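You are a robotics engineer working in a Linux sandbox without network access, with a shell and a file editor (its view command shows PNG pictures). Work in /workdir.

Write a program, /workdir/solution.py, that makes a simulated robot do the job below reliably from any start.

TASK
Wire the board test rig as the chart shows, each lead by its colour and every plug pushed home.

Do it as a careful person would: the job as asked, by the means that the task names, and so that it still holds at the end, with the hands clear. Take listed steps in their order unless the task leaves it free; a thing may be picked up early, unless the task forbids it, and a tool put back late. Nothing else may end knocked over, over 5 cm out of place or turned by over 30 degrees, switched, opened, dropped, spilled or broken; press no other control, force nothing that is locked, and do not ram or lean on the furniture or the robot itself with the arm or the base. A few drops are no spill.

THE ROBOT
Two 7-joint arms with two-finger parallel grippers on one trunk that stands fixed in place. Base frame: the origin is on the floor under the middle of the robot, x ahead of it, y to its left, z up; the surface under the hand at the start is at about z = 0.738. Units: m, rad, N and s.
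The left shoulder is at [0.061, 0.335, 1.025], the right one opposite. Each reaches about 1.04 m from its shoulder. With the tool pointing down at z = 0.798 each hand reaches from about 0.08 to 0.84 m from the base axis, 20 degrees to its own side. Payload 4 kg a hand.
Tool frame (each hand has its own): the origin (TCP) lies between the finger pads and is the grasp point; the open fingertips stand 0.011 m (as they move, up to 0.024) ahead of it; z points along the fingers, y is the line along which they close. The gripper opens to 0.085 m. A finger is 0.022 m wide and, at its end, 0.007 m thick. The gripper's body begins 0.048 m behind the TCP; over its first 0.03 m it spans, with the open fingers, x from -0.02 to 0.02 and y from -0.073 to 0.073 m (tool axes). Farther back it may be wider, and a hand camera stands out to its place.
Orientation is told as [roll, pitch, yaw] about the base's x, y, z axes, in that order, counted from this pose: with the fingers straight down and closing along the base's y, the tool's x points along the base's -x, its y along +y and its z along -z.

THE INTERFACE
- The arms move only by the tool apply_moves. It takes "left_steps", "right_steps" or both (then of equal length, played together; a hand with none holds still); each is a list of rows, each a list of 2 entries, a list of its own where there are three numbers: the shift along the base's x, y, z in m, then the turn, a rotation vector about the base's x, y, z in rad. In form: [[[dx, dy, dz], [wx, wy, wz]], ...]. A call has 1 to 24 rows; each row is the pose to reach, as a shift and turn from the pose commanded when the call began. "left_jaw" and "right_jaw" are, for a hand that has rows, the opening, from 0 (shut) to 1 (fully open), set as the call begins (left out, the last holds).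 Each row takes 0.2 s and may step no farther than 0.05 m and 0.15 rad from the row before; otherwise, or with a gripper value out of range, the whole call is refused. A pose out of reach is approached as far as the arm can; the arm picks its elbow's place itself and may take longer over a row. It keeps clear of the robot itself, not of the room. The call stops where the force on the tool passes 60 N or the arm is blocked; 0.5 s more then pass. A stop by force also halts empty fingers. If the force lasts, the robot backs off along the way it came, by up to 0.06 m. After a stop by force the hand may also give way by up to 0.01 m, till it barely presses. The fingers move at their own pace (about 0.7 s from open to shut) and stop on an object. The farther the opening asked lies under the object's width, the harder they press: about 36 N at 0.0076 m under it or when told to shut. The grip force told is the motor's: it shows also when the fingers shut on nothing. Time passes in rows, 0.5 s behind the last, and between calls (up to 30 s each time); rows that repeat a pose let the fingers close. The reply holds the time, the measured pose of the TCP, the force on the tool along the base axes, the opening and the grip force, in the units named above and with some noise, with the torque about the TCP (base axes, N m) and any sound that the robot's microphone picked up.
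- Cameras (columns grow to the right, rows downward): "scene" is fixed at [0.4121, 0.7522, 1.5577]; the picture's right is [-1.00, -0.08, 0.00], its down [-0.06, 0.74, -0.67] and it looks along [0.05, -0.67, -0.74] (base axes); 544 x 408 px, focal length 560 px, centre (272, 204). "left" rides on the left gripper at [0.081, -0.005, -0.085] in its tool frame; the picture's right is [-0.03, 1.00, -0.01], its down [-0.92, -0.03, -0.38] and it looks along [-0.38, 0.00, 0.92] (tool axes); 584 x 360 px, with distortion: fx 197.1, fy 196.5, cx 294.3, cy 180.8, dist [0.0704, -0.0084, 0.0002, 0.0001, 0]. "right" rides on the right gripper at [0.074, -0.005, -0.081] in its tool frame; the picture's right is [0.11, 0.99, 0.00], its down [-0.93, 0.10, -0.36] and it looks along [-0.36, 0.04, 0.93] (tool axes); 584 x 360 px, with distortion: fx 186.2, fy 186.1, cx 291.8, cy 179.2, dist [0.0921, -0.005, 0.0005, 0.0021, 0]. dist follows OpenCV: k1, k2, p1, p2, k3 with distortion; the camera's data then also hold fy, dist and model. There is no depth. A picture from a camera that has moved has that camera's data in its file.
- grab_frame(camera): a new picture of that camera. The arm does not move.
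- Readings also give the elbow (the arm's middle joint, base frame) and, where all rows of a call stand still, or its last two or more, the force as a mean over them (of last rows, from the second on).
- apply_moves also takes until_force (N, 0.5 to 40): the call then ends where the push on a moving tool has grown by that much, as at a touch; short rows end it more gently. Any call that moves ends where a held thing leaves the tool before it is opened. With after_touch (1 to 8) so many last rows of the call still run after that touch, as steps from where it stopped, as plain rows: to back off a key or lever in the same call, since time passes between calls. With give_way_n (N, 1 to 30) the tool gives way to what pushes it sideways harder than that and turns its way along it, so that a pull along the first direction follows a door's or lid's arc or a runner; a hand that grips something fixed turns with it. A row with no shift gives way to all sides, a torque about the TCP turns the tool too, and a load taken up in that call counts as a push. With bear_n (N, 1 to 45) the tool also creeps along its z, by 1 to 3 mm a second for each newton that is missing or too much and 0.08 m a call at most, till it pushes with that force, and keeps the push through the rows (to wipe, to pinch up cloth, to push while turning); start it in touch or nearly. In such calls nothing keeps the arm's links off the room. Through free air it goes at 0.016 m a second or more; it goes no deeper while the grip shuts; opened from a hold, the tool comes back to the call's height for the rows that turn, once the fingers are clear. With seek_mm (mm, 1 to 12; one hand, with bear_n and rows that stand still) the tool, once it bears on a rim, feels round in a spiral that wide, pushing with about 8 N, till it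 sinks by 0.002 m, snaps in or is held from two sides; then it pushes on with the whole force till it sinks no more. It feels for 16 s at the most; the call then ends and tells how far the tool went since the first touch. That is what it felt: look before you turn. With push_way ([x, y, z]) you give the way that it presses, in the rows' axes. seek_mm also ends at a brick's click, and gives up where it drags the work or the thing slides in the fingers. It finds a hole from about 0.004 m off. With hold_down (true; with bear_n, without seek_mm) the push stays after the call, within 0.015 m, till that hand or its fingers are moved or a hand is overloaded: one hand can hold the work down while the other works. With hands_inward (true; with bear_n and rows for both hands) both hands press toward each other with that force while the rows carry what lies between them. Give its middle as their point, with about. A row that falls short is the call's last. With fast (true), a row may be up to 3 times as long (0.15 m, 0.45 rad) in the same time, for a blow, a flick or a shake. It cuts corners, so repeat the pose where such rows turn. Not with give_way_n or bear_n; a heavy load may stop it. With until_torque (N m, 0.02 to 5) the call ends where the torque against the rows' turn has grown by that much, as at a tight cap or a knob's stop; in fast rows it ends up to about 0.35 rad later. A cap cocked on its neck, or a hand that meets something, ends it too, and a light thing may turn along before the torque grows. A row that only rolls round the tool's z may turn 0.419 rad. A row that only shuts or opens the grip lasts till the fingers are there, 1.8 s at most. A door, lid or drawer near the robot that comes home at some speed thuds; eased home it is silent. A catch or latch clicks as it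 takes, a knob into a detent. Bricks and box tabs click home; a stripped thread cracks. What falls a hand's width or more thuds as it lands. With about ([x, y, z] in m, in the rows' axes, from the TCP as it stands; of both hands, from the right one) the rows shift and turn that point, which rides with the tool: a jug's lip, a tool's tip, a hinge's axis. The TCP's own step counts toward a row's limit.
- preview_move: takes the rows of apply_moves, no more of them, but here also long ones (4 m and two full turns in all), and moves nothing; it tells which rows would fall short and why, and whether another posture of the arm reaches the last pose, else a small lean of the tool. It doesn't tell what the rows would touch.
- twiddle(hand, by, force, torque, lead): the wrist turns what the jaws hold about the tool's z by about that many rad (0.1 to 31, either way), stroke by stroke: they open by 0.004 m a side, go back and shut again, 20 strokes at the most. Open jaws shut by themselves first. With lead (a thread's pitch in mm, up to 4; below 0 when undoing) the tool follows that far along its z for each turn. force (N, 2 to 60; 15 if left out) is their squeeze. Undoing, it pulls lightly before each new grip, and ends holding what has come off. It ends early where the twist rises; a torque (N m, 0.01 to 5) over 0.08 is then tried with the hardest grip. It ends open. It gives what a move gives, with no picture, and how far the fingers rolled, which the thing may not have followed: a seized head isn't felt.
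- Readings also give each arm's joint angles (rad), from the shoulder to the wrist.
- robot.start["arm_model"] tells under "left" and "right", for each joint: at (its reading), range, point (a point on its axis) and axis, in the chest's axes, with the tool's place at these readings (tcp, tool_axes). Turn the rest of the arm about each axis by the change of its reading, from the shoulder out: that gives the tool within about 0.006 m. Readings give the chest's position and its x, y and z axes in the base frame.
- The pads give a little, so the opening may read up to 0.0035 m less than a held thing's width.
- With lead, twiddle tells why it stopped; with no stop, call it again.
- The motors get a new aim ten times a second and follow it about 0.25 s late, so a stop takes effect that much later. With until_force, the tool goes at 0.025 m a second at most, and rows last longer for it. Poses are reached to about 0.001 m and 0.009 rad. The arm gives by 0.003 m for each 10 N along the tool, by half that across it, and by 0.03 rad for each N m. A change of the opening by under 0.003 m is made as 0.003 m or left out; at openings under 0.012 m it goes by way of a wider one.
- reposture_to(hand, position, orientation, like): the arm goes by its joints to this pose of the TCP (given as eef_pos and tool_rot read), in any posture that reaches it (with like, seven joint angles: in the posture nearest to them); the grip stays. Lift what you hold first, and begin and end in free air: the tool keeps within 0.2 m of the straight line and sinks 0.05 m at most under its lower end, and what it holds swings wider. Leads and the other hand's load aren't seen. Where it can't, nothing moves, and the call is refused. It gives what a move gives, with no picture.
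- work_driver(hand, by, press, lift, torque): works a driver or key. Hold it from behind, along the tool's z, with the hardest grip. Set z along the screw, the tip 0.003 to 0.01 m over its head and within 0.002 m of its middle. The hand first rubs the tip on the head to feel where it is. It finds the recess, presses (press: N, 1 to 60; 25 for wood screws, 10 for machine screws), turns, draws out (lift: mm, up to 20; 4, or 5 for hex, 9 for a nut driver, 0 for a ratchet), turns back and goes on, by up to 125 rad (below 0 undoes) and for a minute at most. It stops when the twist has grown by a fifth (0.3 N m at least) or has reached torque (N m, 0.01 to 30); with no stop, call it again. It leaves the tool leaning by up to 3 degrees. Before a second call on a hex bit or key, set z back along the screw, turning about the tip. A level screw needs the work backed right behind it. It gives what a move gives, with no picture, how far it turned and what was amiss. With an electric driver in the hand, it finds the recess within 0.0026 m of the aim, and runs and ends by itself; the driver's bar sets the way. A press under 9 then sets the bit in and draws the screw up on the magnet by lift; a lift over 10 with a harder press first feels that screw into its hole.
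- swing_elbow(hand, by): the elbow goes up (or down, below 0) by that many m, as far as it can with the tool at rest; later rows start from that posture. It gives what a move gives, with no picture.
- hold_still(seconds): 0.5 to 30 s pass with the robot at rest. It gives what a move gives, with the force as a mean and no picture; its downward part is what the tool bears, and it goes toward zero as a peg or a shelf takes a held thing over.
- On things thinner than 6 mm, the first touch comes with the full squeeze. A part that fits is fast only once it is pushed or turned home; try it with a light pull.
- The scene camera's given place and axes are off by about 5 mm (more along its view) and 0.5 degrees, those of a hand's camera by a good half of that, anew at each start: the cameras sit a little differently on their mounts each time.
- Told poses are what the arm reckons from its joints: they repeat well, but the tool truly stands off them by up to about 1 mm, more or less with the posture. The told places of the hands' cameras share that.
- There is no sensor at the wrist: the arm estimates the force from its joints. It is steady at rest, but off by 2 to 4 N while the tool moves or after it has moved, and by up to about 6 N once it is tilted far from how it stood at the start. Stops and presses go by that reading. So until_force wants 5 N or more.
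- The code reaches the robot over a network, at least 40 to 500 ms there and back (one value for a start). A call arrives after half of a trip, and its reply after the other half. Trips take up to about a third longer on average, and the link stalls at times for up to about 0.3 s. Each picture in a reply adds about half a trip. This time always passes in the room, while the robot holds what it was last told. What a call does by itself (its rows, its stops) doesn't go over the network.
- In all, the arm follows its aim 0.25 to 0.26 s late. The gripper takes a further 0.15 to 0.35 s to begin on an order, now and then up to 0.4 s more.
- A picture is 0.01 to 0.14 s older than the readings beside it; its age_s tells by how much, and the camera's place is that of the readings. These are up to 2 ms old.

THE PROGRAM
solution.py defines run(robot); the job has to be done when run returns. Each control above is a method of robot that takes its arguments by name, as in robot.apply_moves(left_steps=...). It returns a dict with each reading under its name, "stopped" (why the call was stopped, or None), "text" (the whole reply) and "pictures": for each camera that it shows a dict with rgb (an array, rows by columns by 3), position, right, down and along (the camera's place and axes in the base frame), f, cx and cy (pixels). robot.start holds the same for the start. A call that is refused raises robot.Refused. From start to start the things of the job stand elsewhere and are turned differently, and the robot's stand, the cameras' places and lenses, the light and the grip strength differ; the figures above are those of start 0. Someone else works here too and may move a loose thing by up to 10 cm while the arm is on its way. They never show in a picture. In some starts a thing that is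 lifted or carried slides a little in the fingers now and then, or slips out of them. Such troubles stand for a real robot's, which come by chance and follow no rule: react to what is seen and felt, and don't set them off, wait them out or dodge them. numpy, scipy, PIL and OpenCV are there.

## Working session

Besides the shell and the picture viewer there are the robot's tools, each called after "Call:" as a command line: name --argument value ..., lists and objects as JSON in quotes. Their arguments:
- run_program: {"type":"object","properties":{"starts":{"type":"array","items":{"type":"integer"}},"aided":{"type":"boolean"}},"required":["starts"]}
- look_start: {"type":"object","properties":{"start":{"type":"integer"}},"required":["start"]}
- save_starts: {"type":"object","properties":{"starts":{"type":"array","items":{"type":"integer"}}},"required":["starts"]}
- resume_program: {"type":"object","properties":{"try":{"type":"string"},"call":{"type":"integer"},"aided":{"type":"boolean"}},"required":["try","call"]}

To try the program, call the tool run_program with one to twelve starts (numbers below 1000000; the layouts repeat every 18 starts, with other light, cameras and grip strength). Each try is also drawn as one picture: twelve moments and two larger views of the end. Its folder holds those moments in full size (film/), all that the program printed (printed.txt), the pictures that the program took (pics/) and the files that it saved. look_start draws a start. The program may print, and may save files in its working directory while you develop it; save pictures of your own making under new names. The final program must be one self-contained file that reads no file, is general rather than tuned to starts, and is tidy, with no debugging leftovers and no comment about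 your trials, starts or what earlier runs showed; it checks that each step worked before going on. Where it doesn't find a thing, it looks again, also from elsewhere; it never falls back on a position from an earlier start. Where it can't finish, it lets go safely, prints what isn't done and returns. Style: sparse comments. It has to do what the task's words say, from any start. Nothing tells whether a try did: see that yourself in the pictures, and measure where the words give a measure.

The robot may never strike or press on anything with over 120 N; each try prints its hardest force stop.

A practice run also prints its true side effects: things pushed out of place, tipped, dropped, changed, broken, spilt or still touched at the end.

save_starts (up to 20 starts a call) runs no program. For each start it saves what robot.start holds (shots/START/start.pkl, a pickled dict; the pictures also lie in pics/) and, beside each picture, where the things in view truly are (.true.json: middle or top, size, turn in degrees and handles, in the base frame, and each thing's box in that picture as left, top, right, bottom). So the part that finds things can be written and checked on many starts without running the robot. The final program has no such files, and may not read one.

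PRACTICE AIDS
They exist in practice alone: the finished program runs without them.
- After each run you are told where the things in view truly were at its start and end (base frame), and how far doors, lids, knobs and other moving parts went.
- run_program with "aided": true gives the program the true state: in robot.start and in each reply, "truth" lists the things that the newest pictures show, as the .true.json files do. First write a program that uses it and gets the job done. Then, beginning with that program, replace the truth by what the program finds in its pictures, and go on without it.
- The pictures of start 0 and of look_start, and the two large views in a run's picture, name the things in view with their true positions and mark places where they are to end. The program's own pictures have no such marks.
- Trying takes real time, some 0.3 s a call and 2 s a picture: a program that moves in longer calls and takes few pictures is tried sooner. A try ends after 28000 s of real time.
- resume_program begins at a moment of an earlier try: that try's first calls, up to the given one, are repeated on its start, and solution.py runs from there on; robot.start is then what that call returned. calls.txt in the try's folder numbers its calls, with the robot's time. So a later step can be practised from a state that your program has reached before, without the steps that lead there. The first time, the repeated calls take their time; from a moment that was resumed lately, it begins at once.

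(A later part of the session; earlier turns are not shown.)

```bash
cd /workdir && cat src/g_hands.py src/h_job.py
```

```text
from f_survey import *

HANG = 0.37  # from a held plug down to the tip of the lead's loose end
PINCH = 0.0085  # how much of a plug's body the picking hand holds

# A plug in a hand: the front of its body in the tool's axes, and the tool's pitch at which its pin points down.
Hold = namedtuple("Hold", "hand kind nose lean")


def pinched(hand, kind):
    """Held from above by the front of its body, the pin on the camera's side."""
    return Hold(hand, kind, np.array([PINCH - FINGER_HALF, 0, FINGER_END - kind.height / 2 + 0.0007]), -np.pi / 2)


def held_lengthwise(hand, kind, lean):
    """Held from behind by the rest of its body."""
    out = PINCH + 0.002 + kind.height / 2 * np.tan(lean)
    return Hold(hand, kind, np.array([-out * np.sin(lean), 0, FINGER_END + out * np.cos(lean)]), lean)


def nose_of(plug):
    return plug.centre + plug.axis * plug.kind.body / 2


def at_height(point, z):
    return np.array([point[0], point[1], z])


def both_ways(yaw, goal):
    turn = wrap(goal - yaw)
    return yaw + turn, yaw + turn - np.copysign(2 * np.pi, turn)


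def withdrawn(aim):
    return aim - [*0.11 * rot_z(aim[3])[:, 0], 0, 0]


class Hands:
    """Picks plugs off the bench, passes them from hand to hand and pushes them home."""

    def __init__(self, body):
        self.body, self.room, self.hold = body, body.room, None

    def check_hold(self, hold):
        if abs(self.body.width(hold.hand) - hold.kind.width) > 0.0013:
            raise Trouble("the %s hand doesn't hold the plug as it should" % hold.hand)

    def follow(self, paths, costs):
        best = self.body.choose(self.hold.hand, paths, np.array(costs))
        self.body.travel(self.hold.hand, *paths[best])
        return best

    def lifts(self, hold, grip, anchor):
        """Ways up from a grip: till the lead hangs free, or toward the socket that holds its other end."""
        rig = self.room.rig
        if anchor is None:
            aside = np.copysign(0.29, rig.local(grip[:3])[1])
            tops = [rig.centre + self.room.bench.axes @ [x, aside, HANG] for x in (0.02, -0.06)]
        else:
            tops = [at_height(anchor + share * (grip[:3] - anchor), rig.top + 0.15) for share in (0.6, 0.3)]
        return [[raised(grip, 0.06), aim_at(top, hold.nose, yaw, pitch),
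                 aim_at(at_height(rig.centre - [0.04, 0, 0], top[2] + 0.03), hold.nose, yaw, -0.7)]
                for top in tops for yaw in both_ways(grip[3], GIVING_YAW[hold.hand]) for pitch in (0, -0.4)]

    def pick_plans(self, hand, plug, anchor):
        """Plans that begin with the camera straight over the plug's nose."""
        body, hold = self.body, pinched(hand, plug.kind)
        grip = aim_at(nose_of(plug), hold.nose, heading(plug.axis) + np.pi, 0)
        view = aim_at(nose_of(plug) + 0.14 * UP, body.eyes[hand], grip[3], 0)
        if self.room.from_board(view[:3]) < 0.06:
            view[2] = self.room.rig.top + 0.07
        paths = [[view, raised(grip, view[2] - grip[2]), grip, *lift] for lift in self.lifts(hold, grip, anchor)]
        return body.plan(hand, paths, np.full(len(paths), max(-SIDES[hand] * self.room.rig.local(grip[:3])[1], 0) * 5))

    def pick(self, hand, plug, opening, anchor):
        body, hold = self.body, pinched(hand, plug.kind)
        now = body.aims[hand]
        grip = aim_at(nose_of(plug), hold.nose, both_ways(now[3], heading(plug.axis) + np.pi)[0], 0)
        paths = [[raised(grip, now[2] - grip[2]), grip, *lift] for lift in self.lifts(hold, grip, anchor)]
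        path = paths[body.choose(hand, paths, 0.02 * np.arange(len(paths)))]
        body.travel(hand, path[0], raised(grip, 0.022), jaw=opening, step=0.03)
        body.travel(hand, grip, step=0.005)
        body.grip(hand, 0)
        kind = min(kinds_of(plug.colour), key=lambda kind: abs(kind.width - body.width(hand)))
        pos, axes = body.pose(hand)
        nose = (at_height(nose_of(plug), self.room.rig.table + kind.height / 2) - pos) @ axes
        hold = hold._replace(kind=kind, nose=nose * [1, 0, 1])
        self.check_hold(hold)
        self.hold = hold
        body.travel(hand, *path[2:-1], step=0.03)

    def lay_out(self, spots):
        """Sets the lead's hanging end down at one of the (cost, socket, place) spots; tells which."""
        hold, rig = self.hold, self.room.rig
        now, paths, costs = self.body.aims[hold.hand], [], []
        for cost, socket, place in spots:
            inward = unit(at_height(rig.socket(socket) - place, 0))
            across = rig.local(now[:3])[1] * rig.local(place)[1] < 0.03
            high = rig.top + HANG + (0.03 if across else 0)
            for turn in (0, -0.6, 0.6, -1.3, 1.3):
                for pitch in np.copysign([0, 0.4, 0.8], hold.lean):
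                    yaw = now[3] + turn
                    top = place - 0.04 * rot_z(yaw)[:, 0]
                    points = [at_height(top + 0.03 * inward, high), at_height(top, rig.table + HANG),
                              at_height(top + 0.12 * inward, rig.table + HANG - 0.12)]
                    paths.append([aim_at(point, hold.nose, yaw, pitch) for point in points])
                    costs.append(cost)
        return spots[self.follow(paths, costs) * len(spots) // len(paths)]

    def taking(self, hold, point, yaw, pitch):
        """The aims from which, and at which, a hand takes a plug that the other holds out at this pitch."""
        at = aim_at(point, hold.nose, yaw, pitch + np.pi / 2 + hold.lean)
        return at - [*0.09 * tool_axes(yaw, pitch)[:, 0], 0, 0], at

    def deliveries(self, hold, yaw, socket, slack):
        """(cost, path) to the socket, such that the cord's slack comes down to one side of it."""
        rig = self.room.rig
        if hold.kind in USB_KINDS:
            slot = rig.yaw + np.pi / 2 * (hold.kind.width < hold.kind.height)
            yaws = [turn for flip in (0, np.pi) for turn in both_ways(yaw, slot + flip) if abs(turn - yaw) < 4]
        else:
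            yaws = yaw + np.radians(np.arange(-120, 121, 30))
        tip = rig.socket(socket) + hold.kind.pin * UP
        aside, low = at_height(slack, 0), min(slack[2], 0.05)
        return [(0.6 * (1 - share) - 0.4 * unit(aside) @ rot_z(turn)[:, 0],
                 [aim_at(tip + share * aside + slack[2] * UP, hold.nose, turn, hold.lean + 0.25)]
                 + [aim_at(point, hold.nose, turn, hold.lean)
                    for point in (tip + share * aside + low * UP, tip + low * UP, rig.socket(socket))])
                for turn in yaws for share in (1, 0.5, 0)]

    def hold_out(self, socket, slack, spot):
        """Holds the plug out where the other hand can take it and deliver it; gives that hand's plans and holds."""
        body, rig, giving = self.body, self.room.rig, self.hold
        taker, now, goal = other(giving.hand), body.aims[giving.hand], rig.socket(socket)
        holds = [held_lengthwise(taker, giving.kind, lean) for lean in (0, 0.22, 0.44)]
        facing = both_ways(now[3], GIVING_YAW[giving.hand])[0]
        height = 0.17 if spot is None else HANG + 0.03
        meets = [(at_height(goal + share * (now[:3] - goal) - [back, 0, 0], rig.top + height), facing + turn, pitch)
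                 for share in (0.8, 0.4, 0, -0.4) for back in (0, 0.08) for turn in (0, -0.5, 0.5) for pitch in (-0.8, -0.5)]
        aims = [aim_at(point, giving.nose, yaw, pitch) for point, yaw, pitch in meets]
        costs = np.array([0.01 * i + max(body.ease(taker, aim) for aim in self.taking(holds[0], *meet))
                          for i, meet in enumerate(meets)])
        for limit in (3, 3.5, 4, 5, np.inf, np.inf):
            best = body.choose(giving.hand, [[aim, withdrawn(aim)] for aim in aims], costs)
            body.travel(giving.hand, aims[best])
            (pos, axes), (_, yaw, pitch) = body.pose(giving.hand), meets[best]
            detours = [[]] if spot is None else [
                [aim_at(at_height(spot, rig.top + height), holds[0].nose, yaw + SIDES[taker] * turn, 0.4)] for turn in (0.6, 1.3)]
            options = [(hold, cost + 2 * hold.lean, [*self.taking(hold, pos + axes @ giving.nose, yaw, pitch), *detour, *path])
                       for hold in holds for detour in detours for cost, path in self.deliveries(hold, yaw, socket, slack)]
            plans = body.plan(taker, [option[2] for option in options], [option[1] for option in options], rival=False)
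            if any(plan.cost < limit for plan in plans):
                return plans, [option[0] for option in options]
            costs += np.exp(-np.linalg.norm((aims - aims[best]) / [0.1, 0.1, 0.1, 1, 1], axis=1))
        raise Trouble("the hands find no place to pass the plug")

    def hand_over(self, socket, slack, spot=None):
        """The other hand takes the plug from behind, so that it can push along it."""
        body, giver, taker = self.body, self.hold.hand, other(self.hold.hand)
        plans, holds = self.hold_out(socket, slack, spot)
        plan = body.start_best(plans, jaw=0.04)
        self.check_hold(self.hold)
        back, at = plan.path[:2]
        body.travel(taker, *[at + share * (back - at) for share in (0.7, 0.4, 0.2, 0.1, 0.04, 0)])
        body.grip(taker, 0)
        try:
            self.check_hold(holds[plan.index])
        except Trouble:
            body.grip(taker, 0.04)
            body.travel(taker, back)
            raise
        body.grip(giver, 0.03)
        self.hold = holds[plan.index]
        body.move(giver, withdrawn(body.aims[giver]), step=0.025)
        self.check_hold(self.hold)
        park(body, giver, max(plan.path, key=lambda aim: SIDES[giver] * aim[1]))

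    def insert(self, socket, slack):
        body, hold = self.body, self.hold
        hand = hold.hand
        costs, paths = zip(*self.deliveries(hold, body.aims[hand][3], socket, slack))
        *path, home = paths[body.choose(hand, paths, np.array(costs))]
        body.travel(hand, *path, raised(home, hold.kind.pin + 0.03))
        ring, score = find_ring(body.look(hand), self.room.rig, socket, 0.006)
        if score > 0.6:
            home = home + [*ring - self.room.rig.socket(socket), 0, 0]
        body.travel(hand, raised(home, hold.kind.pin + 0.004), step=0.01)
        if not self.push_home(home):
            body.shift(hand, (hold.kind.pin + 0.01) * UP, step=0.004)
            body.resync(hand)
            raise Trouble("the plug didn't go into " + socket)

    def push_home(self, home):
        body, hand = self.body, self.hold.hand
        for options in ({"bear_n": 35, "seek_mm": 4}, {"bear_n": 45, "give_way_n": 2}, {"bear_n": 45, "seek_mm": 7}):
            body.move(hand, *[body.aims[hand]] * 4, push_way=[0, 0, -1], **options)
            snapped = "snap" in str(body.state.get("heard"))
            body.unload(hand)
            if snapped or body.aims[hand][2] < home[2] - 0.006:
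                return snapped
        return False

    def let_go(self, hand):
        self.hold = None
        self.body.grip(hand, self.body.width(hand) + 0.012)
        self.body.shift(hand, max(self.room.rig.top + 0.15 - self.body.aims[hand][2], 0) * UP, step=0.025)
        self.body.resync(hand)

    def put_down(self, places):
        """Lays what is held on the bench at one of the (cost, place) pairs."""
        hold, rig = self.hold, self.room.rig
        now, paths, costs = self.body.aims[hold.hand], [], []
        for cost, place in places:
            for turn in (0, -0.5, 0.5, -1.0, 1.0):
                for pitch in (0, -0.3) if hold.lean < 0 else (1.0, 0.7):
                    height = 0.009 + hold.kind.pin * np.cos(pitch - hold.lean)
                    low = aim_at(at_height(place, rig.table + height), hold.nose, now[3] + turn, pitch)
                    paths.append([raised(now, max(rig.top + 0.15 - now[2], 0)), raised(low, 0.16), raised(low, 0.02), low])
                    costs.append(cost)
        self.follow(paths, costs)
        self.let_go(hold.hand)
from g_hands import *

# Leads whose loops can hang off the rig's edges come first.
ORDER = ["grey", "white", "green", "blue", "black", "red", "yellow"]
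MOST_SETBACKS = 8


class Job:
    def __init__(self, body, wiring):
        self.body, self.room, self.hands, self.wiring = body, body.room, Hands(body), wiring
        self.sights, self.setbacks = {}, dict.fromkeys(wiring, 0)
        self.colour, self.loose_end = None, None

    def free_sockets(self, colour):
        return [name for name in self.wiring[colour] if name not in self.room.filled]

    def open_leads(self):
        return [colour for colour in ORDER if self.free_sockets(colour) and self.setbacks[colour] < MOST_SETBACKS]

    def side_of(self, point):
        return "left" if self.room.rig.local(point)[1] > 0 else "right"

    def look_down(self, point, distance):
        hand = self.side_of(point)
        park(self.body, other(hand), point)
        yaws = np.degrees(GIVING_YAW[hand] + self.room.bench.yaw) + np.array([0, 30, -30, 90, -90, 180])
        return Ground(self.body.look_at(hand, at_height(point, self.room.rig.table), distance, yaws, [5, -10], 0.12), self.room)

    def sight(self, side):
        """The bench on one side of the rig and the plugs on it, looked at anew once something has moved there."""
        if side not in self.sights:
            x, y = [(0.03, 0.33), (0.13, 0.28), (-0.05, 0.28), (0.05, 0.42)][sum(self.setbacks.values()) % 4]
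            ground = self.look_down(self.room.rig.centre + self.room.bench.axes @ [x, SIDES[side] * y, 0], 0.32)
            self.sights[side] = ground, find_plugs(ground, self.open_leads())
        return self.sights[side]

    def spots(self, sockets):
        """Free places on the bench for the lead's loose end, as (cost, socket, place)."""
        room, found = self.room, []
        for socket in sockets:
            for distance in (0.26, 0.21, 0.16):
                for turn in np.radians(np.arange(0, 360, 15)):
                    line = at_height(room.rig.socket(socket), room.rig.table) + np.outer(np.linspace(0, distance, 20), rot_z(turn)[:, 0])
                    place, over_rig = line[-1], distance * np.mean(room.from_board(line) < 0)
                    margin = min(room.on_bench(place), room.from_board(place) - 0.03, room.distance(place + 0.15 * UP) - 0.04,
                                 0.75 - np.linalg.norm((place - self.body.arms[self.side_of(place)].shoulder)[:2]))
                    if margin > 0.06:
                        drawn_in = room.from_board(line[0] + 0.16 * rot_z(turn)[:, 0])
                        found.append((6 * over_rig - 12 * drawn_in + 20 * max(0.11 - margin, 0) - 3 * distance, socket, place))
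        others = [colour for colour in ORDER if colour != self.colour]
        for i, (cost, socket, place) in enumerate(found):
            taken, hidden = clutter(self.sight(self.side_of(place))[0], plane_grid(place, 0.05, 0.05, 0.002), others)
            found[i] = cost + 25 * taken + 0.5 * hidden, socket, place
        if not found:
            raise Trouble("there is no room for the lead's loose end")
        return sorted(found, key=lambda spot: spot[0])[:30]

    def take(self, plug, anchor):
        """Looks at a plug from close by and picks it up."""
        hand = self.side_of(plug.centre)
        park(self.body, other(hand), plug.centre)
        plan = self.body.start_best(self.hands.pick_plans(hand, plug, anchor), jaw=0.025)
        ground = Ground(self.body.look(plan.hand), self.room)
        plug = refit(ground, plug, 0.008)
        if plug.score < 0.6 or plug.colour != self.colour:
            raise Trouble("the plug isn't where it seemed to be")
        self.hands.pick(plan.hand, plug, finger_room(ground, plug)[1], anchor)

    def plug_in(self, socket, slack):
        hand = self.hands.hold.hand
        self.hands.insert(socket, slack)
        self.room.filled[socket] = self.colour
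        self.hands.let_go(hand)

    def begin_lead(self):
        options = [(plug.score - 2 * finger_room(ground, plug)[0] + 0.05 * (plug.kind.name == "wide") - 0.05 * (ORDER.index(plug.colour) + self.setbacks[plug.colour]), plug)
                   for ground, plugs in map(self.sight, HANDS) for plug in plugs if plug.colour in self.open_leads() and plug.score > 0.65]
        self.colour = self.open_leads()[0]
        if not options:
            raise Trouble("no plug is in sight")
        plug = max(options, key=lambda option: option[0])[1]
        self.colour = plug.colour
        self.take(plug, None)
        sockets = self.wiring[plug.colour]
        sockets = {"wide": sockets[:1], "slim": sockets[1:]}.get(self.hands.hold.kind.name, sockets)
        spots = self.spots(sockets)
        _, socket, place = spots[0]
        spots = [spot for spot in spots if spot[1] == socket and self.side_of(spot[2]) == self.side_of(place)]
        slack = 0.06 * unit(at_height(place - self.room.rig.socket(socket), 0)) + 0.035 * UP
        crossing = self.side_of(place) != self.hands.hold.hand
        if crossing:
            self.hands.hand_over(socket, slack, place)
        self.loose_end = self.hands.lay_out(spots)[2]
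        if not crossing:
            self.hands.hand_over(socket, slack)
        self.plug_in(socket, slack)
        self.sights.pop(self.side_of(plug.centre), None)

    def slack_side(self, first, second):
        """The side of the line between two sockets where a loop of cord covers the fewest empty ones."""
        rig = self.room.rig
        side = unit(np.cross(UP, second - first))
        empty = np.array([rig.socket(name) for name in SOCKETS if name not in self.room.filled]) - (first + second) / 2
        return min((side, -side), key=lambda way: np.exp(-np.linalg.norm(empty - 0.07 * way, axis=1) ** 2 / 0.08 ** 2).sum())

    def finish_lead(self):
        rig, (socket,) = self.room.rig, self.free_sockets(self.colour)
        anchor, = [rig.socket(name) for name in self.wiring[self.colour] if name != socket]
        plugs = find_plugs(self.look_down(self.loose_end, 0.22), [self.colour])
        if not plugs:
            raise Trouble("the %s lead's second plug isn't in sight" % self.colour)
        self.take(plugs[0], anchor)
        slack = 0.1 * self.slack_side(anchor, rig.socket(socket)) + 0.15 * UP
        self.hands.hand_over(socket, slack)
        self.plug_in(socket, slack)

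    def recover(self):
        """Frees the hands and takes them out of the way."""
        hold = self.hands.hold
        if hold and self.body.width(hold.hand) > 0.002:
            park(self.body, other(hold.hand), self.body.aims[hold.hand])
            anchors = [name for name in self.wiring[self.colour] if name in self.room.filled]
            self.hands.put_down([(cost, place) for cost, _, place in self.spots(anchors or self.wiring[self.colour])])
            self.loose_end = self.body.aims[hold.hand][:3]
        for hand in HANDS:
            self.hands.let_go(hand)
        for hand in HANDS:
            park(self.body, hand, self.room.rig.centre)
        self.sights.clear()

    def work(self):
        while self.open_leads():
            try:
                if self.colour in self.open_leads() and len(self.free_sockets(self.colour)) == 1:
                    self.finish_lead()
                else:
                    self.begin_lead()
            except Trouble as trouble:
                print("Setback with the %s lead: %s." % (self.colour, trouble))
                self.setbacks[self.colour] += 1
                self.recover()


def run(robot):
    body = Body(robot, robot.start)
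    job = Job(body, survey(body, sight_rig(body, robot.start)))
    job.work()
    print("Not done:", [name for name in SOCKETS if name not in body.room.filled])
```

```bash
cd /workdir && cat mock.py mm.sh exp/spy.py dev.py
```

```text
import os; os.environ['OMP_NUM_THREADS']=os.environ['OPENBLAS_NUM_THREADS']='1'
from dev import *
import f_survey,g_hands,h_job,traceback
ROOMS=pickle.load(open('rooms.pkl','rb'))
WIRING={'grey':['DC OUT','DC IN'],'red':['REGULATOR +','AMMETER IN'],'black':['REGULATOR -','BAT -'],'yellow':['AMMETER OUT','BAT +'],'green':['TEST -','VOLTMETER -'],'blue':['TEST +','VOLTMETER +'],'white':['FLASHER USB','JIG USB']}
def things(s):
    T=[]
    for k in (s%18,s%18+18):
        for f in glob.glob(f'/workdir/shots/{k}/pics/*.true.json'):
            d=json.load(open(f)); T+=d['things'] if isinstance(d,dict) else d
    return T
class Mock:
    class Refused(Exception): pass
    def __init__(s,k):
        s.start=start(k)[0]; s.b=Body(None,s.start); s.q={h:s.b.joints(h) for h in HANDS}; s.told=dict(s.b.told); s.w={h:0.085 for h in HANDS}; s.t=0; s.rep=0; s.gw=0.0096; s.n=0; s.where=[]
    def reply(s,text=''):
        r={'stopped':None,'text':text,'clock':s.t}; s.n+=1
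        for h in HANDS:
            P,_,R=s.b.arms[h].forward(s.q[h][None]); r[h+'_eef_pos']=P[0,7]; r[h+'_elbow']=P[0,3]; r[h+'_tool_rot']=Rotation.from_matrix(R[0]@DOWN).as_euler('xyz'); r[h+'_joint angles']=s.q[h]; r[h+'_width']=s.w[h]; r[h+'_wrist_force']=[0,0,0]
        return r
    def apply_moves(s,**k):
        text=''
        for h in HANDS:
            if h+'_jaw' in k: s.w[h]=k[h+'_jaw']*0.085 or s.gw; s.t+=0.5
            p0,R0=s.told[h]; last=np.zeros(3),np.eye(3)
            for d,w in k.get(h+'_steps',[]):
                assert np.linalg.norm(d-last[0])<0.05 and np.linalg.norm(rotvec(rot(w)@last[1].T))<0.15; last=np.array(d),rot(w)
                s.told[h]=p0+d,rot(w)@R0; q,ok=s.b.arms[h].settle(s.q[h][None],*s.told[h],6); s.t+=0.2
                if not ok[0] or s.b.arms[h].slack(q)[0]<-0.01: text='out of reach'; s.told[h]=[x[0] for x in s.b.arms[h].forward(s.q[h][None])[::2]]; s.told[h][0]=s.told[h][0][7]; break
                s.q[h]=q[0]
        s.t+=0.8; r=s.reply(text)
        if 'bear_n' in k: r['heard']='snap'; s.t+=5
        return r
    def reposture_to(s,hand,position,like,orientation):
        s.told[hand]=np.array(position),Rotation.from_euler('xyz',orientation).as_matrix()@DOWN
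        s.where.append((s.n,[f.name for f in traceback.extract_stack() if f.name not in ('go','start_best','take_up','reposture_to','look_at','look_down')][-1],hand[0]))
        s.t+=np.abs(s.q[hand]-like).max()/0.33+1; s.rep+=1; s.q[hand]=s.b.arms[hand].settle(np.array([like]),*s.told[hand])[0][0]; return s.reply()
    def grab_frame(s,camera): s.t+=0.5; return s.start
def trial(k,seed=0):
    rng=np.random.default_rng(k+100*seed); m=Mock(k); rig,bench=ROOMS[k]; T=things(k)
    ch=[t for t in T if 'chart' in t['name']]
    chart=Frame(*bench.world([0.41,bench.local(rig.centre)[1],0])[:2],rig.table,bench.yaw+rng.uniform(-.2,.2))
    f_survey.spot_rig=lambda v:(1,rig); f_survey.settle_rig=lambda r,v:(rig,{h:np.zeros(6) for h in HANDS}); f_survey.pale_tint=lambda *a:0; f_survey.find_bench=lambda *a:bench; f_survey.find_chart=lambda *a:chart; f_survey.read_chart=lambda *a:WIRING
    room=Room(rig,bench,chart); P={}
    for c in ORDER:
        L=[t for t in T if t['name'].startswith(c) and 'lead' in t['name']]; P[c]=[]
        for t in truth(k):
            if t['name'].startswith(c) and L: P[c].append(Plug(c,kinds_of(c)[:2][-1],at_height(t['centre'],rig.table+0.005),unit(at_height(np.subtract(t['centre'],L[0]['centre']),0)),0.9))
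        while not P[c]:
            p=rig.world([rng.uniform(-.15,.2),rng.uniform(.25,.48)*(1 if c in('grey','red','yellow') else -1),-0.045])
            if room.on_bench(p)>0.12 and room.distance(p+0.1*UP)>0.09: P[c].append(Plug(c,kinds_of(c)[rng.integers(len(kinds_of(c)[:2]))],p,rot_z(rng.uniform(0,6.3))[:,0],0.9))
    body=Body(m,m.start); J=[]
    def fp(g,colours):
        j=J[0]
        if j.colour and len(j.free_sockets(j.colour))==1:
            kd=[x for x in kinds_of(j.colour) if x.name!={'FLASHER USB':'slim','JIG USB':'wide'}.get(j.free_sockets(j.colour)[0])]
            return [Plug(j.colour,kd[rng.integers(len(kd))],at_height(j.loose_end,rig.table+0.005),rot_z(rng.normal()*0.7)@unit(at_height(j.loose_end-rig.centre,0)),0.9)]
        return [p for c in colours for p in P[c]]
    def rf(g,p,*a): m.gw=p.kind.width; return p
    h_job.Ground=lambda *a:None; h_job.find_plugs=fp; h_job.refit=rf; h_job.finger_room=lambda g,p:(float(room.from_board(p.centre)<0.03)*.1,0.024); h_job.clutter=lambda *a:(rng.uniform(0,0.02),0); g_hands.find_ring=lambda v,r,n,reach:(r.socket(n),1)
    t0=time.time()
    def rec(self):
        tb=traceback.extract_tb(sys.exc_info()[2]); print('   at',[f'{f.name}:{f.lineno}' for f in tb[1:]],np.round(list(body.aims.values()),2).tolist()); self.hands.hold=None
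        self.room.filled[self.free_sockets(self.colour)[0]]=self.colour
        if self.loose_end is None: self.loose_end=rig.world([0,.3,0])
        for h in HANDS: self.hands.let_go(h)
        for h in HANDS: park(body,h,rig.centre)
    Job.recover=rec
    try:
        w=f_survey.survey(body,sight_rig(body,m.start)); ts=m.t; J.append(Job(body,w)); J[0].work()
        print(k,'%.0fs r%d;'%(m.t,m.rep),flush=True,end=' ')
    except Trouble as e:
        tb=traceback.extract_tb(sys.exc_info()[2]); print(k,'FAIL',e,[f'{f.name}:{f.lineno}' for f in tb[1:]],np.round(list(body.aims.values()),2).tolist(),flush=True)
if __name__=='__main__':
    for k in sys.argv[2:]: trial(int(k),int(sys.argv[1]))
def why(b,hand,q,rival=None):
    arm=b.arms[hand]; P,_,R=arm.forward(q[None]); C=spheres(P,R)[0]; g=b.room.distance(C)-ARM_RADII
    O=spheres(*b.arms[other(hand)].forward(b.joints(other(hand))[None])[::2])[0]; ap=np.linalg.norm(C[:,None]-O,axis=-1)-ARM_RADII-ARM_RADII[:,None]
    sl=np.minimum(q-arm.limits[:,0],arm.limits[:,1]-q)
    return 'room%d'%g.argmin() if g.min()<0 else 'j%d'%sl.argmin() if sl.min()<0 else 'other%d-%d'%np.unravel_index(ap.argmin(),ap.shape) if ap.min()<0.015 and rival is not False else None
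(timeout 560 python3 mock.py $1 0 1 2 3 4 5 6 7 8 > tmp/m1.txt 2>&1 & timeout 560 python3 mock.py $1 9 10 11 12 13 14 15 16 17 > tmp/m2.txt 2>&1; wait); cat tmp/m1.txt tmp/m2.txt | sed 's/array//g; s/Setback with the//; s/  */ /g' | cut -c1-330 | head -40
import pickle,time,traceback,sys
np.set_printoptions(precision=4,suppress=True,linewidth=200)
LOG=[]; VIEWS=[]; CALLS=[]; STACK=[]; CTX={}; BRIEF=[]
_print=print
def log(*a): LOG.append('%d %.0fs '%(len(CALLS),CTX.get('clock',0))+' '.join(str(x) for x in a))
def print(*a):
    log('PRINT',*a); BRIEF.append('%d '%len(CALLS)+' '.join(str(x) for x in a).replace('Setback with the ','')[:110])
class Spy:
    def __init__(s,robot): s.r=robot; s.Refused=robot.Refused; s.start=robot.start
    def __getattr__(s,name):
        def f(**kw):
            if CTX.get('clock',0)>TIME_LIMIT: raise SystemError('time')
            r=getattr(s.r,name)(**kw); CALLS.append((name,kw,{k:v for k,v in r.items() if k not in('pictures','text')},STACK[-1:]))
            if 'clock' in r:
                CTX['clock']=r['clock']; h='left' if 'left_steps' in kw or kw.get('hand')=='left' else 'right'
                F=np.array(r[h+'_wrist_force'])
                extra=[l[:150] for l in r['text'].split('\n') if not l.startswith(('left_','right_','left joints','right joints','chest','clock','hardest','stops so'))]
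                if extra or np.linalg.norm(F)>7 or kw.get(h+'_jaw')==0 or 'bear_n' in kw: log(' ',STACK[-1:],h,np.array(r[h+'_eef_pos']),'F',F,'w',r[h+'_width'],{k:v for k,v in kw.items() if k in('seek_mm','bear_n')} or '',*extra)
            elif 'heard' in r['text']: log('  frame:',r['text'])
            return r
        return f
def brief(a):
    if isinstance(a,Plug): return '%s/%s%.0f %s hd%.0f s%.2f'%(a.colour,a.kind.name,a.kind.width*1000,a.centre.round(4),np.degrees(heading(a.axis)),a.score)
    if isinstance(a,np.ndarray) and a.size<6: return a.round(4)
    if isinstance(a,float): return round(a,4)
    return a if isinstance(a,(str,bool)) else ''
def traced(owner,name):
    f=getattr(owner,name)
    def g(s,*a,**k):
        log(' '*len(STACK)+name,*map(brief,a)); STACK.append(name); CTX[owner.__name__]=s
        try: return f(s,*a,**k)
        finally:
            if name in SNAP: STACK.append('after_'+name); CTX['Body'].look('scene'); STACK.pop()
            STACK.pop()
    setattr(owner,name,g)
SNAP=('finish_lead','recover','lay_out'); TIME_LIMIT=1500
for o,names in ((Job,'begin_lead finish_lead take recover restart_lead shake_out check_plugs spread'),(Hands,'pick lay_out hand_over insert push_home put_down unplug regrip sweep')):
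    for n in names.split():
        if hasattr(o,n): traced(o,n)
_look=Body.look
def look(s,camera):
    CTX['Body']=s; v=_look(s,camera); d=dict(v.__dict__); d['rgb']=cv2.imencode('.png',v.rgb)[1]
    hold=CTX['Hands'].hold if 'Hands' in CTX else None
    VIEWS.append(dict(d,n=len(CALLS),camera=camera,tag=(STACK or ['survey'])[-1],hold=hold and (hold.hand,tuple(hold.kind),*hold[2:]),poses={h:s.pose(h) for h in HANDS},colour=getattr(CTX.get('Job'),'colour',None),filled=dict(s.room.filled) if s.room else {})); return v
Body.look=look
_grip=Body.grip
def grip(s,hand,opening):
    if STACK[-1:]==['hand_over'] and opening==0: STACK.append('hov_at'); s.look(hand); s.look(other(hand)); STACK.pop()
    _grip(s,hand,opening)
Body.grip=grip
_sb=Body.start_best
def sb(s,plans,jaw=None):
    p=_sb(s,plans,jaw)
    if STACK[-1:]==['hand_over'] and jaw==0.04: STACK.append('hov_back'); s.look(p.hand); STACK.pop()
    return p
Body.start_best=sb
_park=park
def park(body,hand,busy):
    if STACK[-1:]==['hand_over']: STACK.append('hov_after'); body.look(hand); STACK.pop()
    _park(body,hand,busy)
_run=run
def run(robot):
    t=time.time()
    try: _run(Spy(robot))
    except Exception: log(traceback.format_exc()); BRIEF.append(traceback.format_exc()[-300:])
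    room=CTX['Body'].room
    pickle.dump(dict(views=VIEWS,calls=CALLS,mounts=CTX['Body'].mounts,room=[(*f.centre,f.yaw) for f in (room.rig,room.bench,room.chart)]),open('spy.pkl','wb'))
    open('log.txt','w').write('\n'.join(LOG)+'\n')
    _print('\n'.join(BRIEF[-8:]),'\n%d setbacks, %.0f s sim, %.0f s real'%(len(BRIEF)-1,CTX['clock'],time.time()-t))
import sys; sys.path.insert(0,'/workdir/src')
from h_job import *
import pickle,time
np.set_printoptions(precision=4,suppress=True,linewidth=200)
D=np.radians
rp,M0=pickle.load(open('/workdir/cal0.pkl','rb')); RIG0=Rig(*rp)
def views(run):
    L=pickle.load(open(f'/workdir/runs/{run}/log.pkl','rb'))
    out=[]
    for l in L:
        (c,p),=l['pictures'].items()
        v=View(p); v=corrected(v,M0[c]) if c in M0 else v; v.l=l; out.append(v)
    return out
def patch(v,c,ex,ey,hx,hy,res=0.0002,tick=0.005):
    a=np.arange(-hx,hx,res); b=np.arange(-hy,hy,res)
    P=np.array(c)+a[None,:,None]*np.array(ex)+b[:,None,None]*np.array(ey)
    im=v.sample(P)[0][...,::-1].copy()
    for k in range(-int(hx/tick),int(hx/tick)+1):
        X=int((k*tick+hx)/res); cv2.line(im,(X,0),(X,8),(255,0,255)); cv2.putText(im,str(round(k*tick*1000)),(X-8,20),0,0.3,(255,255,255))
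    for k in range(-int(hy/tick),int(hy/tick)+1):
        Y=int((k*tick+hy)/res); cv2.line(im,(0,Y),(8 if k else 16,Y),(255,0,255))
    return im
def grid(ims,cols,out='/workdir/tmp/a.png'):
    H=max(i.shape[0] for i in ims);W=max(i.shape[1] for i in ims)
    ims=[cv2.copyMakeBorder(i,0,H-i.shape[0]+2,0,W-i.shape[1]+2,0) for i in ims]
    while len(ims)%cols: ims.append(np.zeros_like(ims[0]))
    cv2.imwrite(out,np.vstack([np.hstack(ims[i:i+cols]) for i in range(0,len(ims),cols)]))
def tri(obs):
    r=least_squares(lambda p:np.concatenate([v.project(p)-uv for v,uv in obs]),obs[0][0].pos+obs[0][0].rays(obs[0][1])*0.3)
    return r.x,np.abs(r.fun).max().round(1)
def start(s):
    st=pickle.load(open(f'/workdir/shots/{s}/start.pkl','rb')); return st,{c:View(p) for c,p in st['pictures'].items()}
def top(im): return np.ascontiguousarray(im[::-1,::-1,::-1] if im.ndim==3 else im[::-1,::-1])
def mk(cls,d):
    o=object.__new__(cls); o.__dict__.update(d); return o
def sv(s):
    rig,V,M=pickle.load(open(f'/workdir/tmp/sv{s}.pkl','rb')); return rig,V
SV=[19,20,21,22,23,24,25,34]
import json,glob
def truth(s):
    T={}
    for k in (s,s%18):
        for f in glob.glob(f'/workdir/shots/{k}/pics/*.true.json'):
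            d=json.load(open(f)); d=d['things'] if isinstance(d,dict) else d
            for t in d:
                if 'plug' in t['name'] and not any(n==t['name'] and np.hypot(x-t['centre'][0],y-t['centre'][1])<0.005 for n,x,y in T): T[(t['name'],*t['centre'][:2])]=t
    return list(T.values())
def draw(v,plugs,sc=1.5,im=None):
    im=cv2.resize(top(v.rgb if im is None else im),None,fx=sc,fy=sc,interpolation=cv2.INTER_CUBIC); H,W=v.rgb.shape[:2]
    f=lambda p:tuple((([W-1,H-1]-v.project(p)+0.5)*sc-0.5).round().astype(int))
    for p in plugs:
        a,b=p.centre-p.axis*p.kind.body/2,p.centre+p.axis*p.kind.body/2
        cv2.line(im,f(a),f(b),(255,0,255)); cv2.circle(im,f(b),2,(255,255,0),-1); cv2.putText(im,'%s %.2f'%(p.colour[:4] if p.colour!='white' else p.kind.name+str(round(p.kind.width*1000)),p.score),f(b+p.axis*0.02),0,0.4,(255,255,255))
    return im
def load(run):
    f=glob.glob(f'/workdir/runs/{run}/spy.pkl')[0]; d=pickle.load(open(f,'rb')); V=[]
    for x in d['views']:
        v=mk(View,x); v.rgb=cv2.imdecode(x['rgb'],1); V.append(v)
    r=d['room']; return Room(Rig(*r[0]),Frame(*r[1]),Frame(*r[2])),V,d
def pic(v,sc=1,plugs=()):
    im=draw(v,plugs,sc) if v.camera!='scene' else cv2.resize(v.rgb[...,::-1],None,fx=sc*.88,fy=sc*.88,interpolation=cv2.INTER_AREA if sc<1 else cv2.INTER_CUBIC)
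    cv2.putText(im,'%d %s %s %s'%(v.n,v.camera[0],v.tag,v.colour),(3,12),0,0.45,(255,0,255)); return im
def body_at(run,n):
    room,V,d=load(run); st=start(int(run.split('start')[1])%18)[0]; b=Body(None,st); b.room=room; b.mounts=d['mounts']
    b.state=[c[2] for c in d['calls'][:n] if 'clock' in c[2]][-1]
    for h in HANDS:
        b.aims[h][3]=2.6; b.resync(h); v=[v for v in V if v.camera==h][-1]; b.eyes[h]=(v.pos-v.tool[0])@v.tool[1]
    room.filled=[v for v in V if v.n<=n][-1].filled; room.pale=pale_tint([v for v in V if v.tag=='survey' and v.camera!='scene'],room.rig)
    return b,V,d
```

```bash
cd /workdir && cat ev.py ph.py mv.py sv.py sc.py cl.py; cat build.sh; ls; ls runs
```

```text
# ev.py runglob : compact event list
import sys,glob,re
SH=[("doesn't hold the plug as it should","badhold"),("second plug isn't in sight","NO2"),("isn't where it seemed","refit"),("finds no clear way on","noway"),("held thing left","DROP"),("no arm can get","noarm"),("didn't go into","NOSEAT"),("no plug is in sight","NO1"),("no place to pass","nopass")]
for r in sorted(glob.glob('runs/'+sys.argv[1]+'/log.txt')):
    out=[];last=''
    for l in open(r):
        m=re.match(r'(\d+) \d+s +(\S+)(.*)',l)
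        if not m: continue
        n,w,rest=m.groups()
        if w=='PRINT':
            s=[b for a,b in SH if a in rest]; c=re.search(r'the (\w+) lead',rest)
            e='%s/%s@%s'%(c.group(1)[:3]+c.group(1)[-1] if c else '',s[0] if s else rest[-70:],last)
        elif w.startswith('['):
            e=' '.join(k for k in ('snap','pop','thud') if re.search('heard:.*'+k,rest))
            if e=='snap': e='+'+sock
            if not e: continue
        else:
            last=w
            if w=='insert': sock=rest.split('[')[0].strip().replace(' ','')
            if w not in('unplug','tug','sweep','regrip'): continue
            e=w
        if out and out[-1][1]==e: out[-1][2]+=1
        else: out.append([n,e,1])
    print(r[5:-8]+':',' '.join('%s:%s%s'%(n,e,'*%d'%k if k>1 else '') for n,e,k in out),'\n')
# ph.py runglob [all]: push_home outcomes
import sys,glob,re
import numpy as np
for r in sorted(glob.glob('runs/'+sys.argv[1]+'/log.txt')):
    cur=None; out=[]
    for l in open(r):
        m=re.match(r'(\d+) \d+s +(\S+)(.*)',l)
        if not m: continue
        n,w,rest=m.groups()
        if w=='insert': sock=rest.split('[')[0].strip()
        if w=='push_home': home=np.array(rest.strip(' []').split(']')[0].split(),float); out.append('%s:%s %s l%.1f'%(r[14:-8],n,sock,home[4]))
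        if w=="['push_home']" and 'bear_n' in rest:
            p=np.array(rest.split('[')[1].split(']')[0].split(),float); d=(p-home[:3])*1000; c,s=np.cos(home[3]),np.sin(home[3])
            out[-1]+=' (%.1f %.1f %.1f)%s%s'%(-c*d[0]-s*d[1],-s*d[0]+c*d[1],d[2],'S' if 'snap' in rest else '','' if 'stopped' in rest else '~')
    print('; '.join(o for o in out if len(sys.argv)>2 or not re.search(r'l\d.\d \([^)]*\)S',o)))
# mv.py run cols scale start:n[,n..] ... : pictures taken at or just before call n
from dev import *
ims=[]
for a in sys.argv[4:]:
    s,ns=a.split(':'); room,V,d=load(sys.argv[1]+'_start'+s)
    for n in ns.split(','):
        if n[0]=='s': v=min([v for v in V if v.camera=='scene'],key=lambda v:abs(v.n-int(n[1:])))
        else: v=[v for v in V if v.n<=int(n) and v.camera!='scene'][-1]
        im=pic(v,float(sys.argv[3])); cv2.putText(im,s,(3,28),0,0.5,(0,255,255)); ims.append(im)
grid(ims,int(sys.argv[2]))
# sv.py run cols scale selector... : selector = tag prefix, or n, or n1-n2
from dev import *
room,V,d=load(sys.argv[1]); S=sys.argv[4:]
ok=lambda v,s:(int(s.split('-')[0])<=v.n<=int(s.split('-')[-1])) if s[0].isdigit() else v.tag.startswith(s)
grid([pic(v,float(sys.argv[3])) for v in V if any(ok(v,s) for s in S)][:36],int(sys.argv[2]))
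# sc.py run cols half "x,y,z (rig)" start[:n1-n2]... : scene crops
from dev import *
ims=[]
for a in sys.argv[5:]:
    s,*r=a.split(':'); room,V,d=load(sys.argv[1]+'_start'+s); n1,n2=map(int,r[0].split('-')) if r else (0,9999)
    for v in V:
        if v.camera=='scene' and n1<=v.n<=n2:
            p=room.rig.world(eval(sys.argv[4])); uv=v.project(p); n=int(2*float(sys.argv[3])*v.f[0]/np.linalg.norm(p-v.pos))
            im=cv2.resize(cv2.getRectSubPix(v.rgb,(n,n),tuple(map(float,uv)))[...,::-1],(1560//int(sys.argv[2]),)*2,interpolation=cv2.INTER_CUBIC)
            cv2.putText(im,'%s %d'%(s,v.n),(2,12),0,.4,(0,255,255)); ims.append(im)
grid(ims,int(sys.argv[2]))
# cl.py run n1 n2 : calls
from dev import *
room,V,d=load(sys.argv[1])
for i in range(int(sys.argv[2])-1,int(sys.argv[3])):
    n,kw,r,st=d['calls'][i]
    if 'clock' in r:
        h='left' if 'left_steps' in kw or kw.get('hand')=='left' else 'right'
        print(i+1,*st,n[:3],h[0],len(kw.get(h+'_steps',[])),np.round(r[h+'_eef_pos'],3).tolist(),np.round(r[h+'_tool_rot'],2).tolist(),r[h+'_wrist_force'],r[h+'_width'],r.get('heard') or '')
#!/bin/bash
# build.sh file... : concatenates into solution.py
python3 - "$@" <<'P'
import sys,re
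parts=[]
for f in sys.argv[1:]:
    t=open(f).read()
    t=re.sub(r'^from [a-z]_\w+ import \*\n','',t,flags=re.M).strip('\n')
    parts.append(t)
open('/workdir/solution.py','w').write('\n\n\n'.join(parts)+'\n')
P
python3 -m py_compile /workdir/solution.py
__pycache__
b.sh
build.sh
cal0.pkl
cl.py
crop.py
dev.py
ed.py
ev.py
exp
hov.py
inhand.py
mm.sh
mock.py
mont.py
mv.py
ph.py
pics
rigs.pkl
rooms.pkl
runs
sc.py
shots
solution.py
src
start0
sv.py
t1.py
t2.py
t3.py
t4.py
t5.py
t6.py
t7.py
t8.py
t9.py
tmp
vw.py
002_start0
003_start0
004_start0
005_start0
006_start0
007_start0
008_start0
009_start0
010_start0
011_start0
012_start0
013_start0
014_start8
015_start0
016_start0
017_start0
018_start0
020_start19
020_start20
020_start21
020_start22
020_start23
020_start24
020_start25
020_start27
020_start32
020_start34
020_start8
020_start900000
021_start0
021_start19
021_start21
021_start23
022_start0
022_start23
023_start0
023_start1
023_start10
023_start11
023_start3
023_start9
024_start16
024_start2
024_start8
024_start9
```

```bash
cd /workdir && cat t8.py; python3 ev.py '023*'; python3 mv.py 023 2 1.3 0:s5 0:s900 1:s900 10:s5
```

```text
from mock import *
ims=[]
for k in map(int,sys.argv[2:]):
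    rig=ROOMS[k][0]; res=float(sys.argv[1]); G=plane_grid(rig.world([0.02,0,-0.048]),0.19,0.33,res,rig.yaw); best=np.zeros(G.shape[:2]); out=np.zeros(G.shape,np.uint8)
    V=[]
    for s in (k,k+18):
        T=truth(s)[:2]; z=min(t['centre'][2] for t in T)-0.005 if T else rig.table
        st,vs=start(s); b=Body(None,st)
        for c,v in vs.items():
            if c in HANDS: v.tool,v.width=b.pose(c),0.085
            V.append((v,Rig(*rig.centre[:2],z+0.05,rig.yaw)))
    for v,r in V:
        G[...,2]=r.table+0.002; rgb,seen=v.sample(G); rays=G-v.pos; seen&=v.past_fingers(rays)&~hits_box(r,MODULE_BOX,v.pos,rays,-0.002)&~hits_box(r,BOARD_BOX,v.pos,rays,-0.003)
        q=seen*v.f[0]/np.maximum(rays@v.axes[:,2],.01)*(-rays[...,2]/np.linalg.norm(rays,axis=-1)); m=q>best; out[m]=rgb[m]; best[m]=q[m]
    im=top(out); cv2.putText(im,str(k),(im.shape[1]//2-10,im.shape[0]//2+10),0,.7,(0,255,255),2); ims.append(im)
grid(ims,4 if res>0.0012 else 2)
023_start0: 56:+FLASHERUSB 62:whie/NO2@finish_lead*8 164:+DCOUT 170:grey/NO2@finish_lead*8 252:blue/badhold@pick 287:+VOLTMETER- 293:gren/NO2@finish_lead*8 371:redd/refit@take 407:+REGULATOR- 440:blak/NOSEAT@push_home 455:blak/NO2@finish_lead*7 548:redd/NOSEAT@push_home 564:yelw/noarm@take 605:+AMMETERIN 640:redd/NOSEAT@push_home 662:redd/badhold@pick 675:redd/refit@take*3 711:redd/noway@pick 728:blue/badhold@pick 745:blue/DROP@pick 

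023_start1: 58:+DCOUT 64:grey/NO2@finish_lead*8 164:+FLASHERUSB 192:+JIGUSB 197:gren/noarm@take*2 246:+VOLTMETER+ 275:+TEST+ 306:+REGULATOR- 312:blak/NO2@finish_lead*8 414:+VOLTMETER- 443:+TEST- 477:+AMMETEROUT 486:yelw/refit@take*8 614:+AMMETERIN 627:redd/badhold@pick 636:redd/NO2@finish_lead*7 696:/ Not done: ['DC IN', 'REGULATOR +', 'BAT -', 'BAT +']@recover 

023_start10:  

023_start11: 35:gren/noarm@take 72:+JIGUSB 78:whie/NO2@finish_lead 89:whie/refit@take 98:whie/NO2@finish_lead*6 179:+VOLTMETER- 185:gren/NO2@finish_lead*7 276:+VOLTMETER+ 282:blue/NO2@finish_lead 318:blue/NOSEAT@push_home 

023_start3: 35:grey/noarm@take 69:+VOLTMETER- 75:gren/NO2@finish_lead*8 150:grey/noarm@take*2 196:+VOLTMETER+ 223:+TEST+ 229:redd/noarm@take 241:grey/noarm@take*2 266:whie/noway@pick 278:whie/noarm@take 289:grey/noarm@take 323:+BAT- 352:+REGULATOR- 359:yelw/noarm@take 373:whie/noway@pick 385:redd/noarm@take 396:grey/noarm@take 408:yelw/noarm@take 421:whie/noway@pick 433:redd/noarm@take 444:grey/noarm@take 456:yelw/noarm@take 469:whie/noway@pick 481:redd/noarm@take*2 504:yelw/noarm@take 517:whie/noway@pick 529:redd/noarm@take 540:yelw/noarm@take*2 565:whie/noway@pick 577:redd/noarm@take*2 600:yelw/noarm@take 613:whie/noway@pick 625:yelw/noarm@take 631:/METER IN', 'AMMETER OUT', 'FLASHER USB', 'JIG USB', 'BAT +', 'TEST -']@recover 

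023_start9: 59:+VOLTMETER- 65:gren/NO2@finish_lead*8 164:+VOLTMETER+ 170:blue/NO2@finish_lead*8 270:+AMMETERIN 276:redd/NO2@finish_lead*8 375:+AMMETEROUT 381:yelw/NO2@finish_lead*8 474:+JIGUSB 480:whie/NO2@finish_lead*8 557:grey/noway@pick 575:blak/DROP@pick 609:grey/badhold@hand_over 626:grey/NO1@begin_lead 664:grey/NOSEAT@push_home*3 
```

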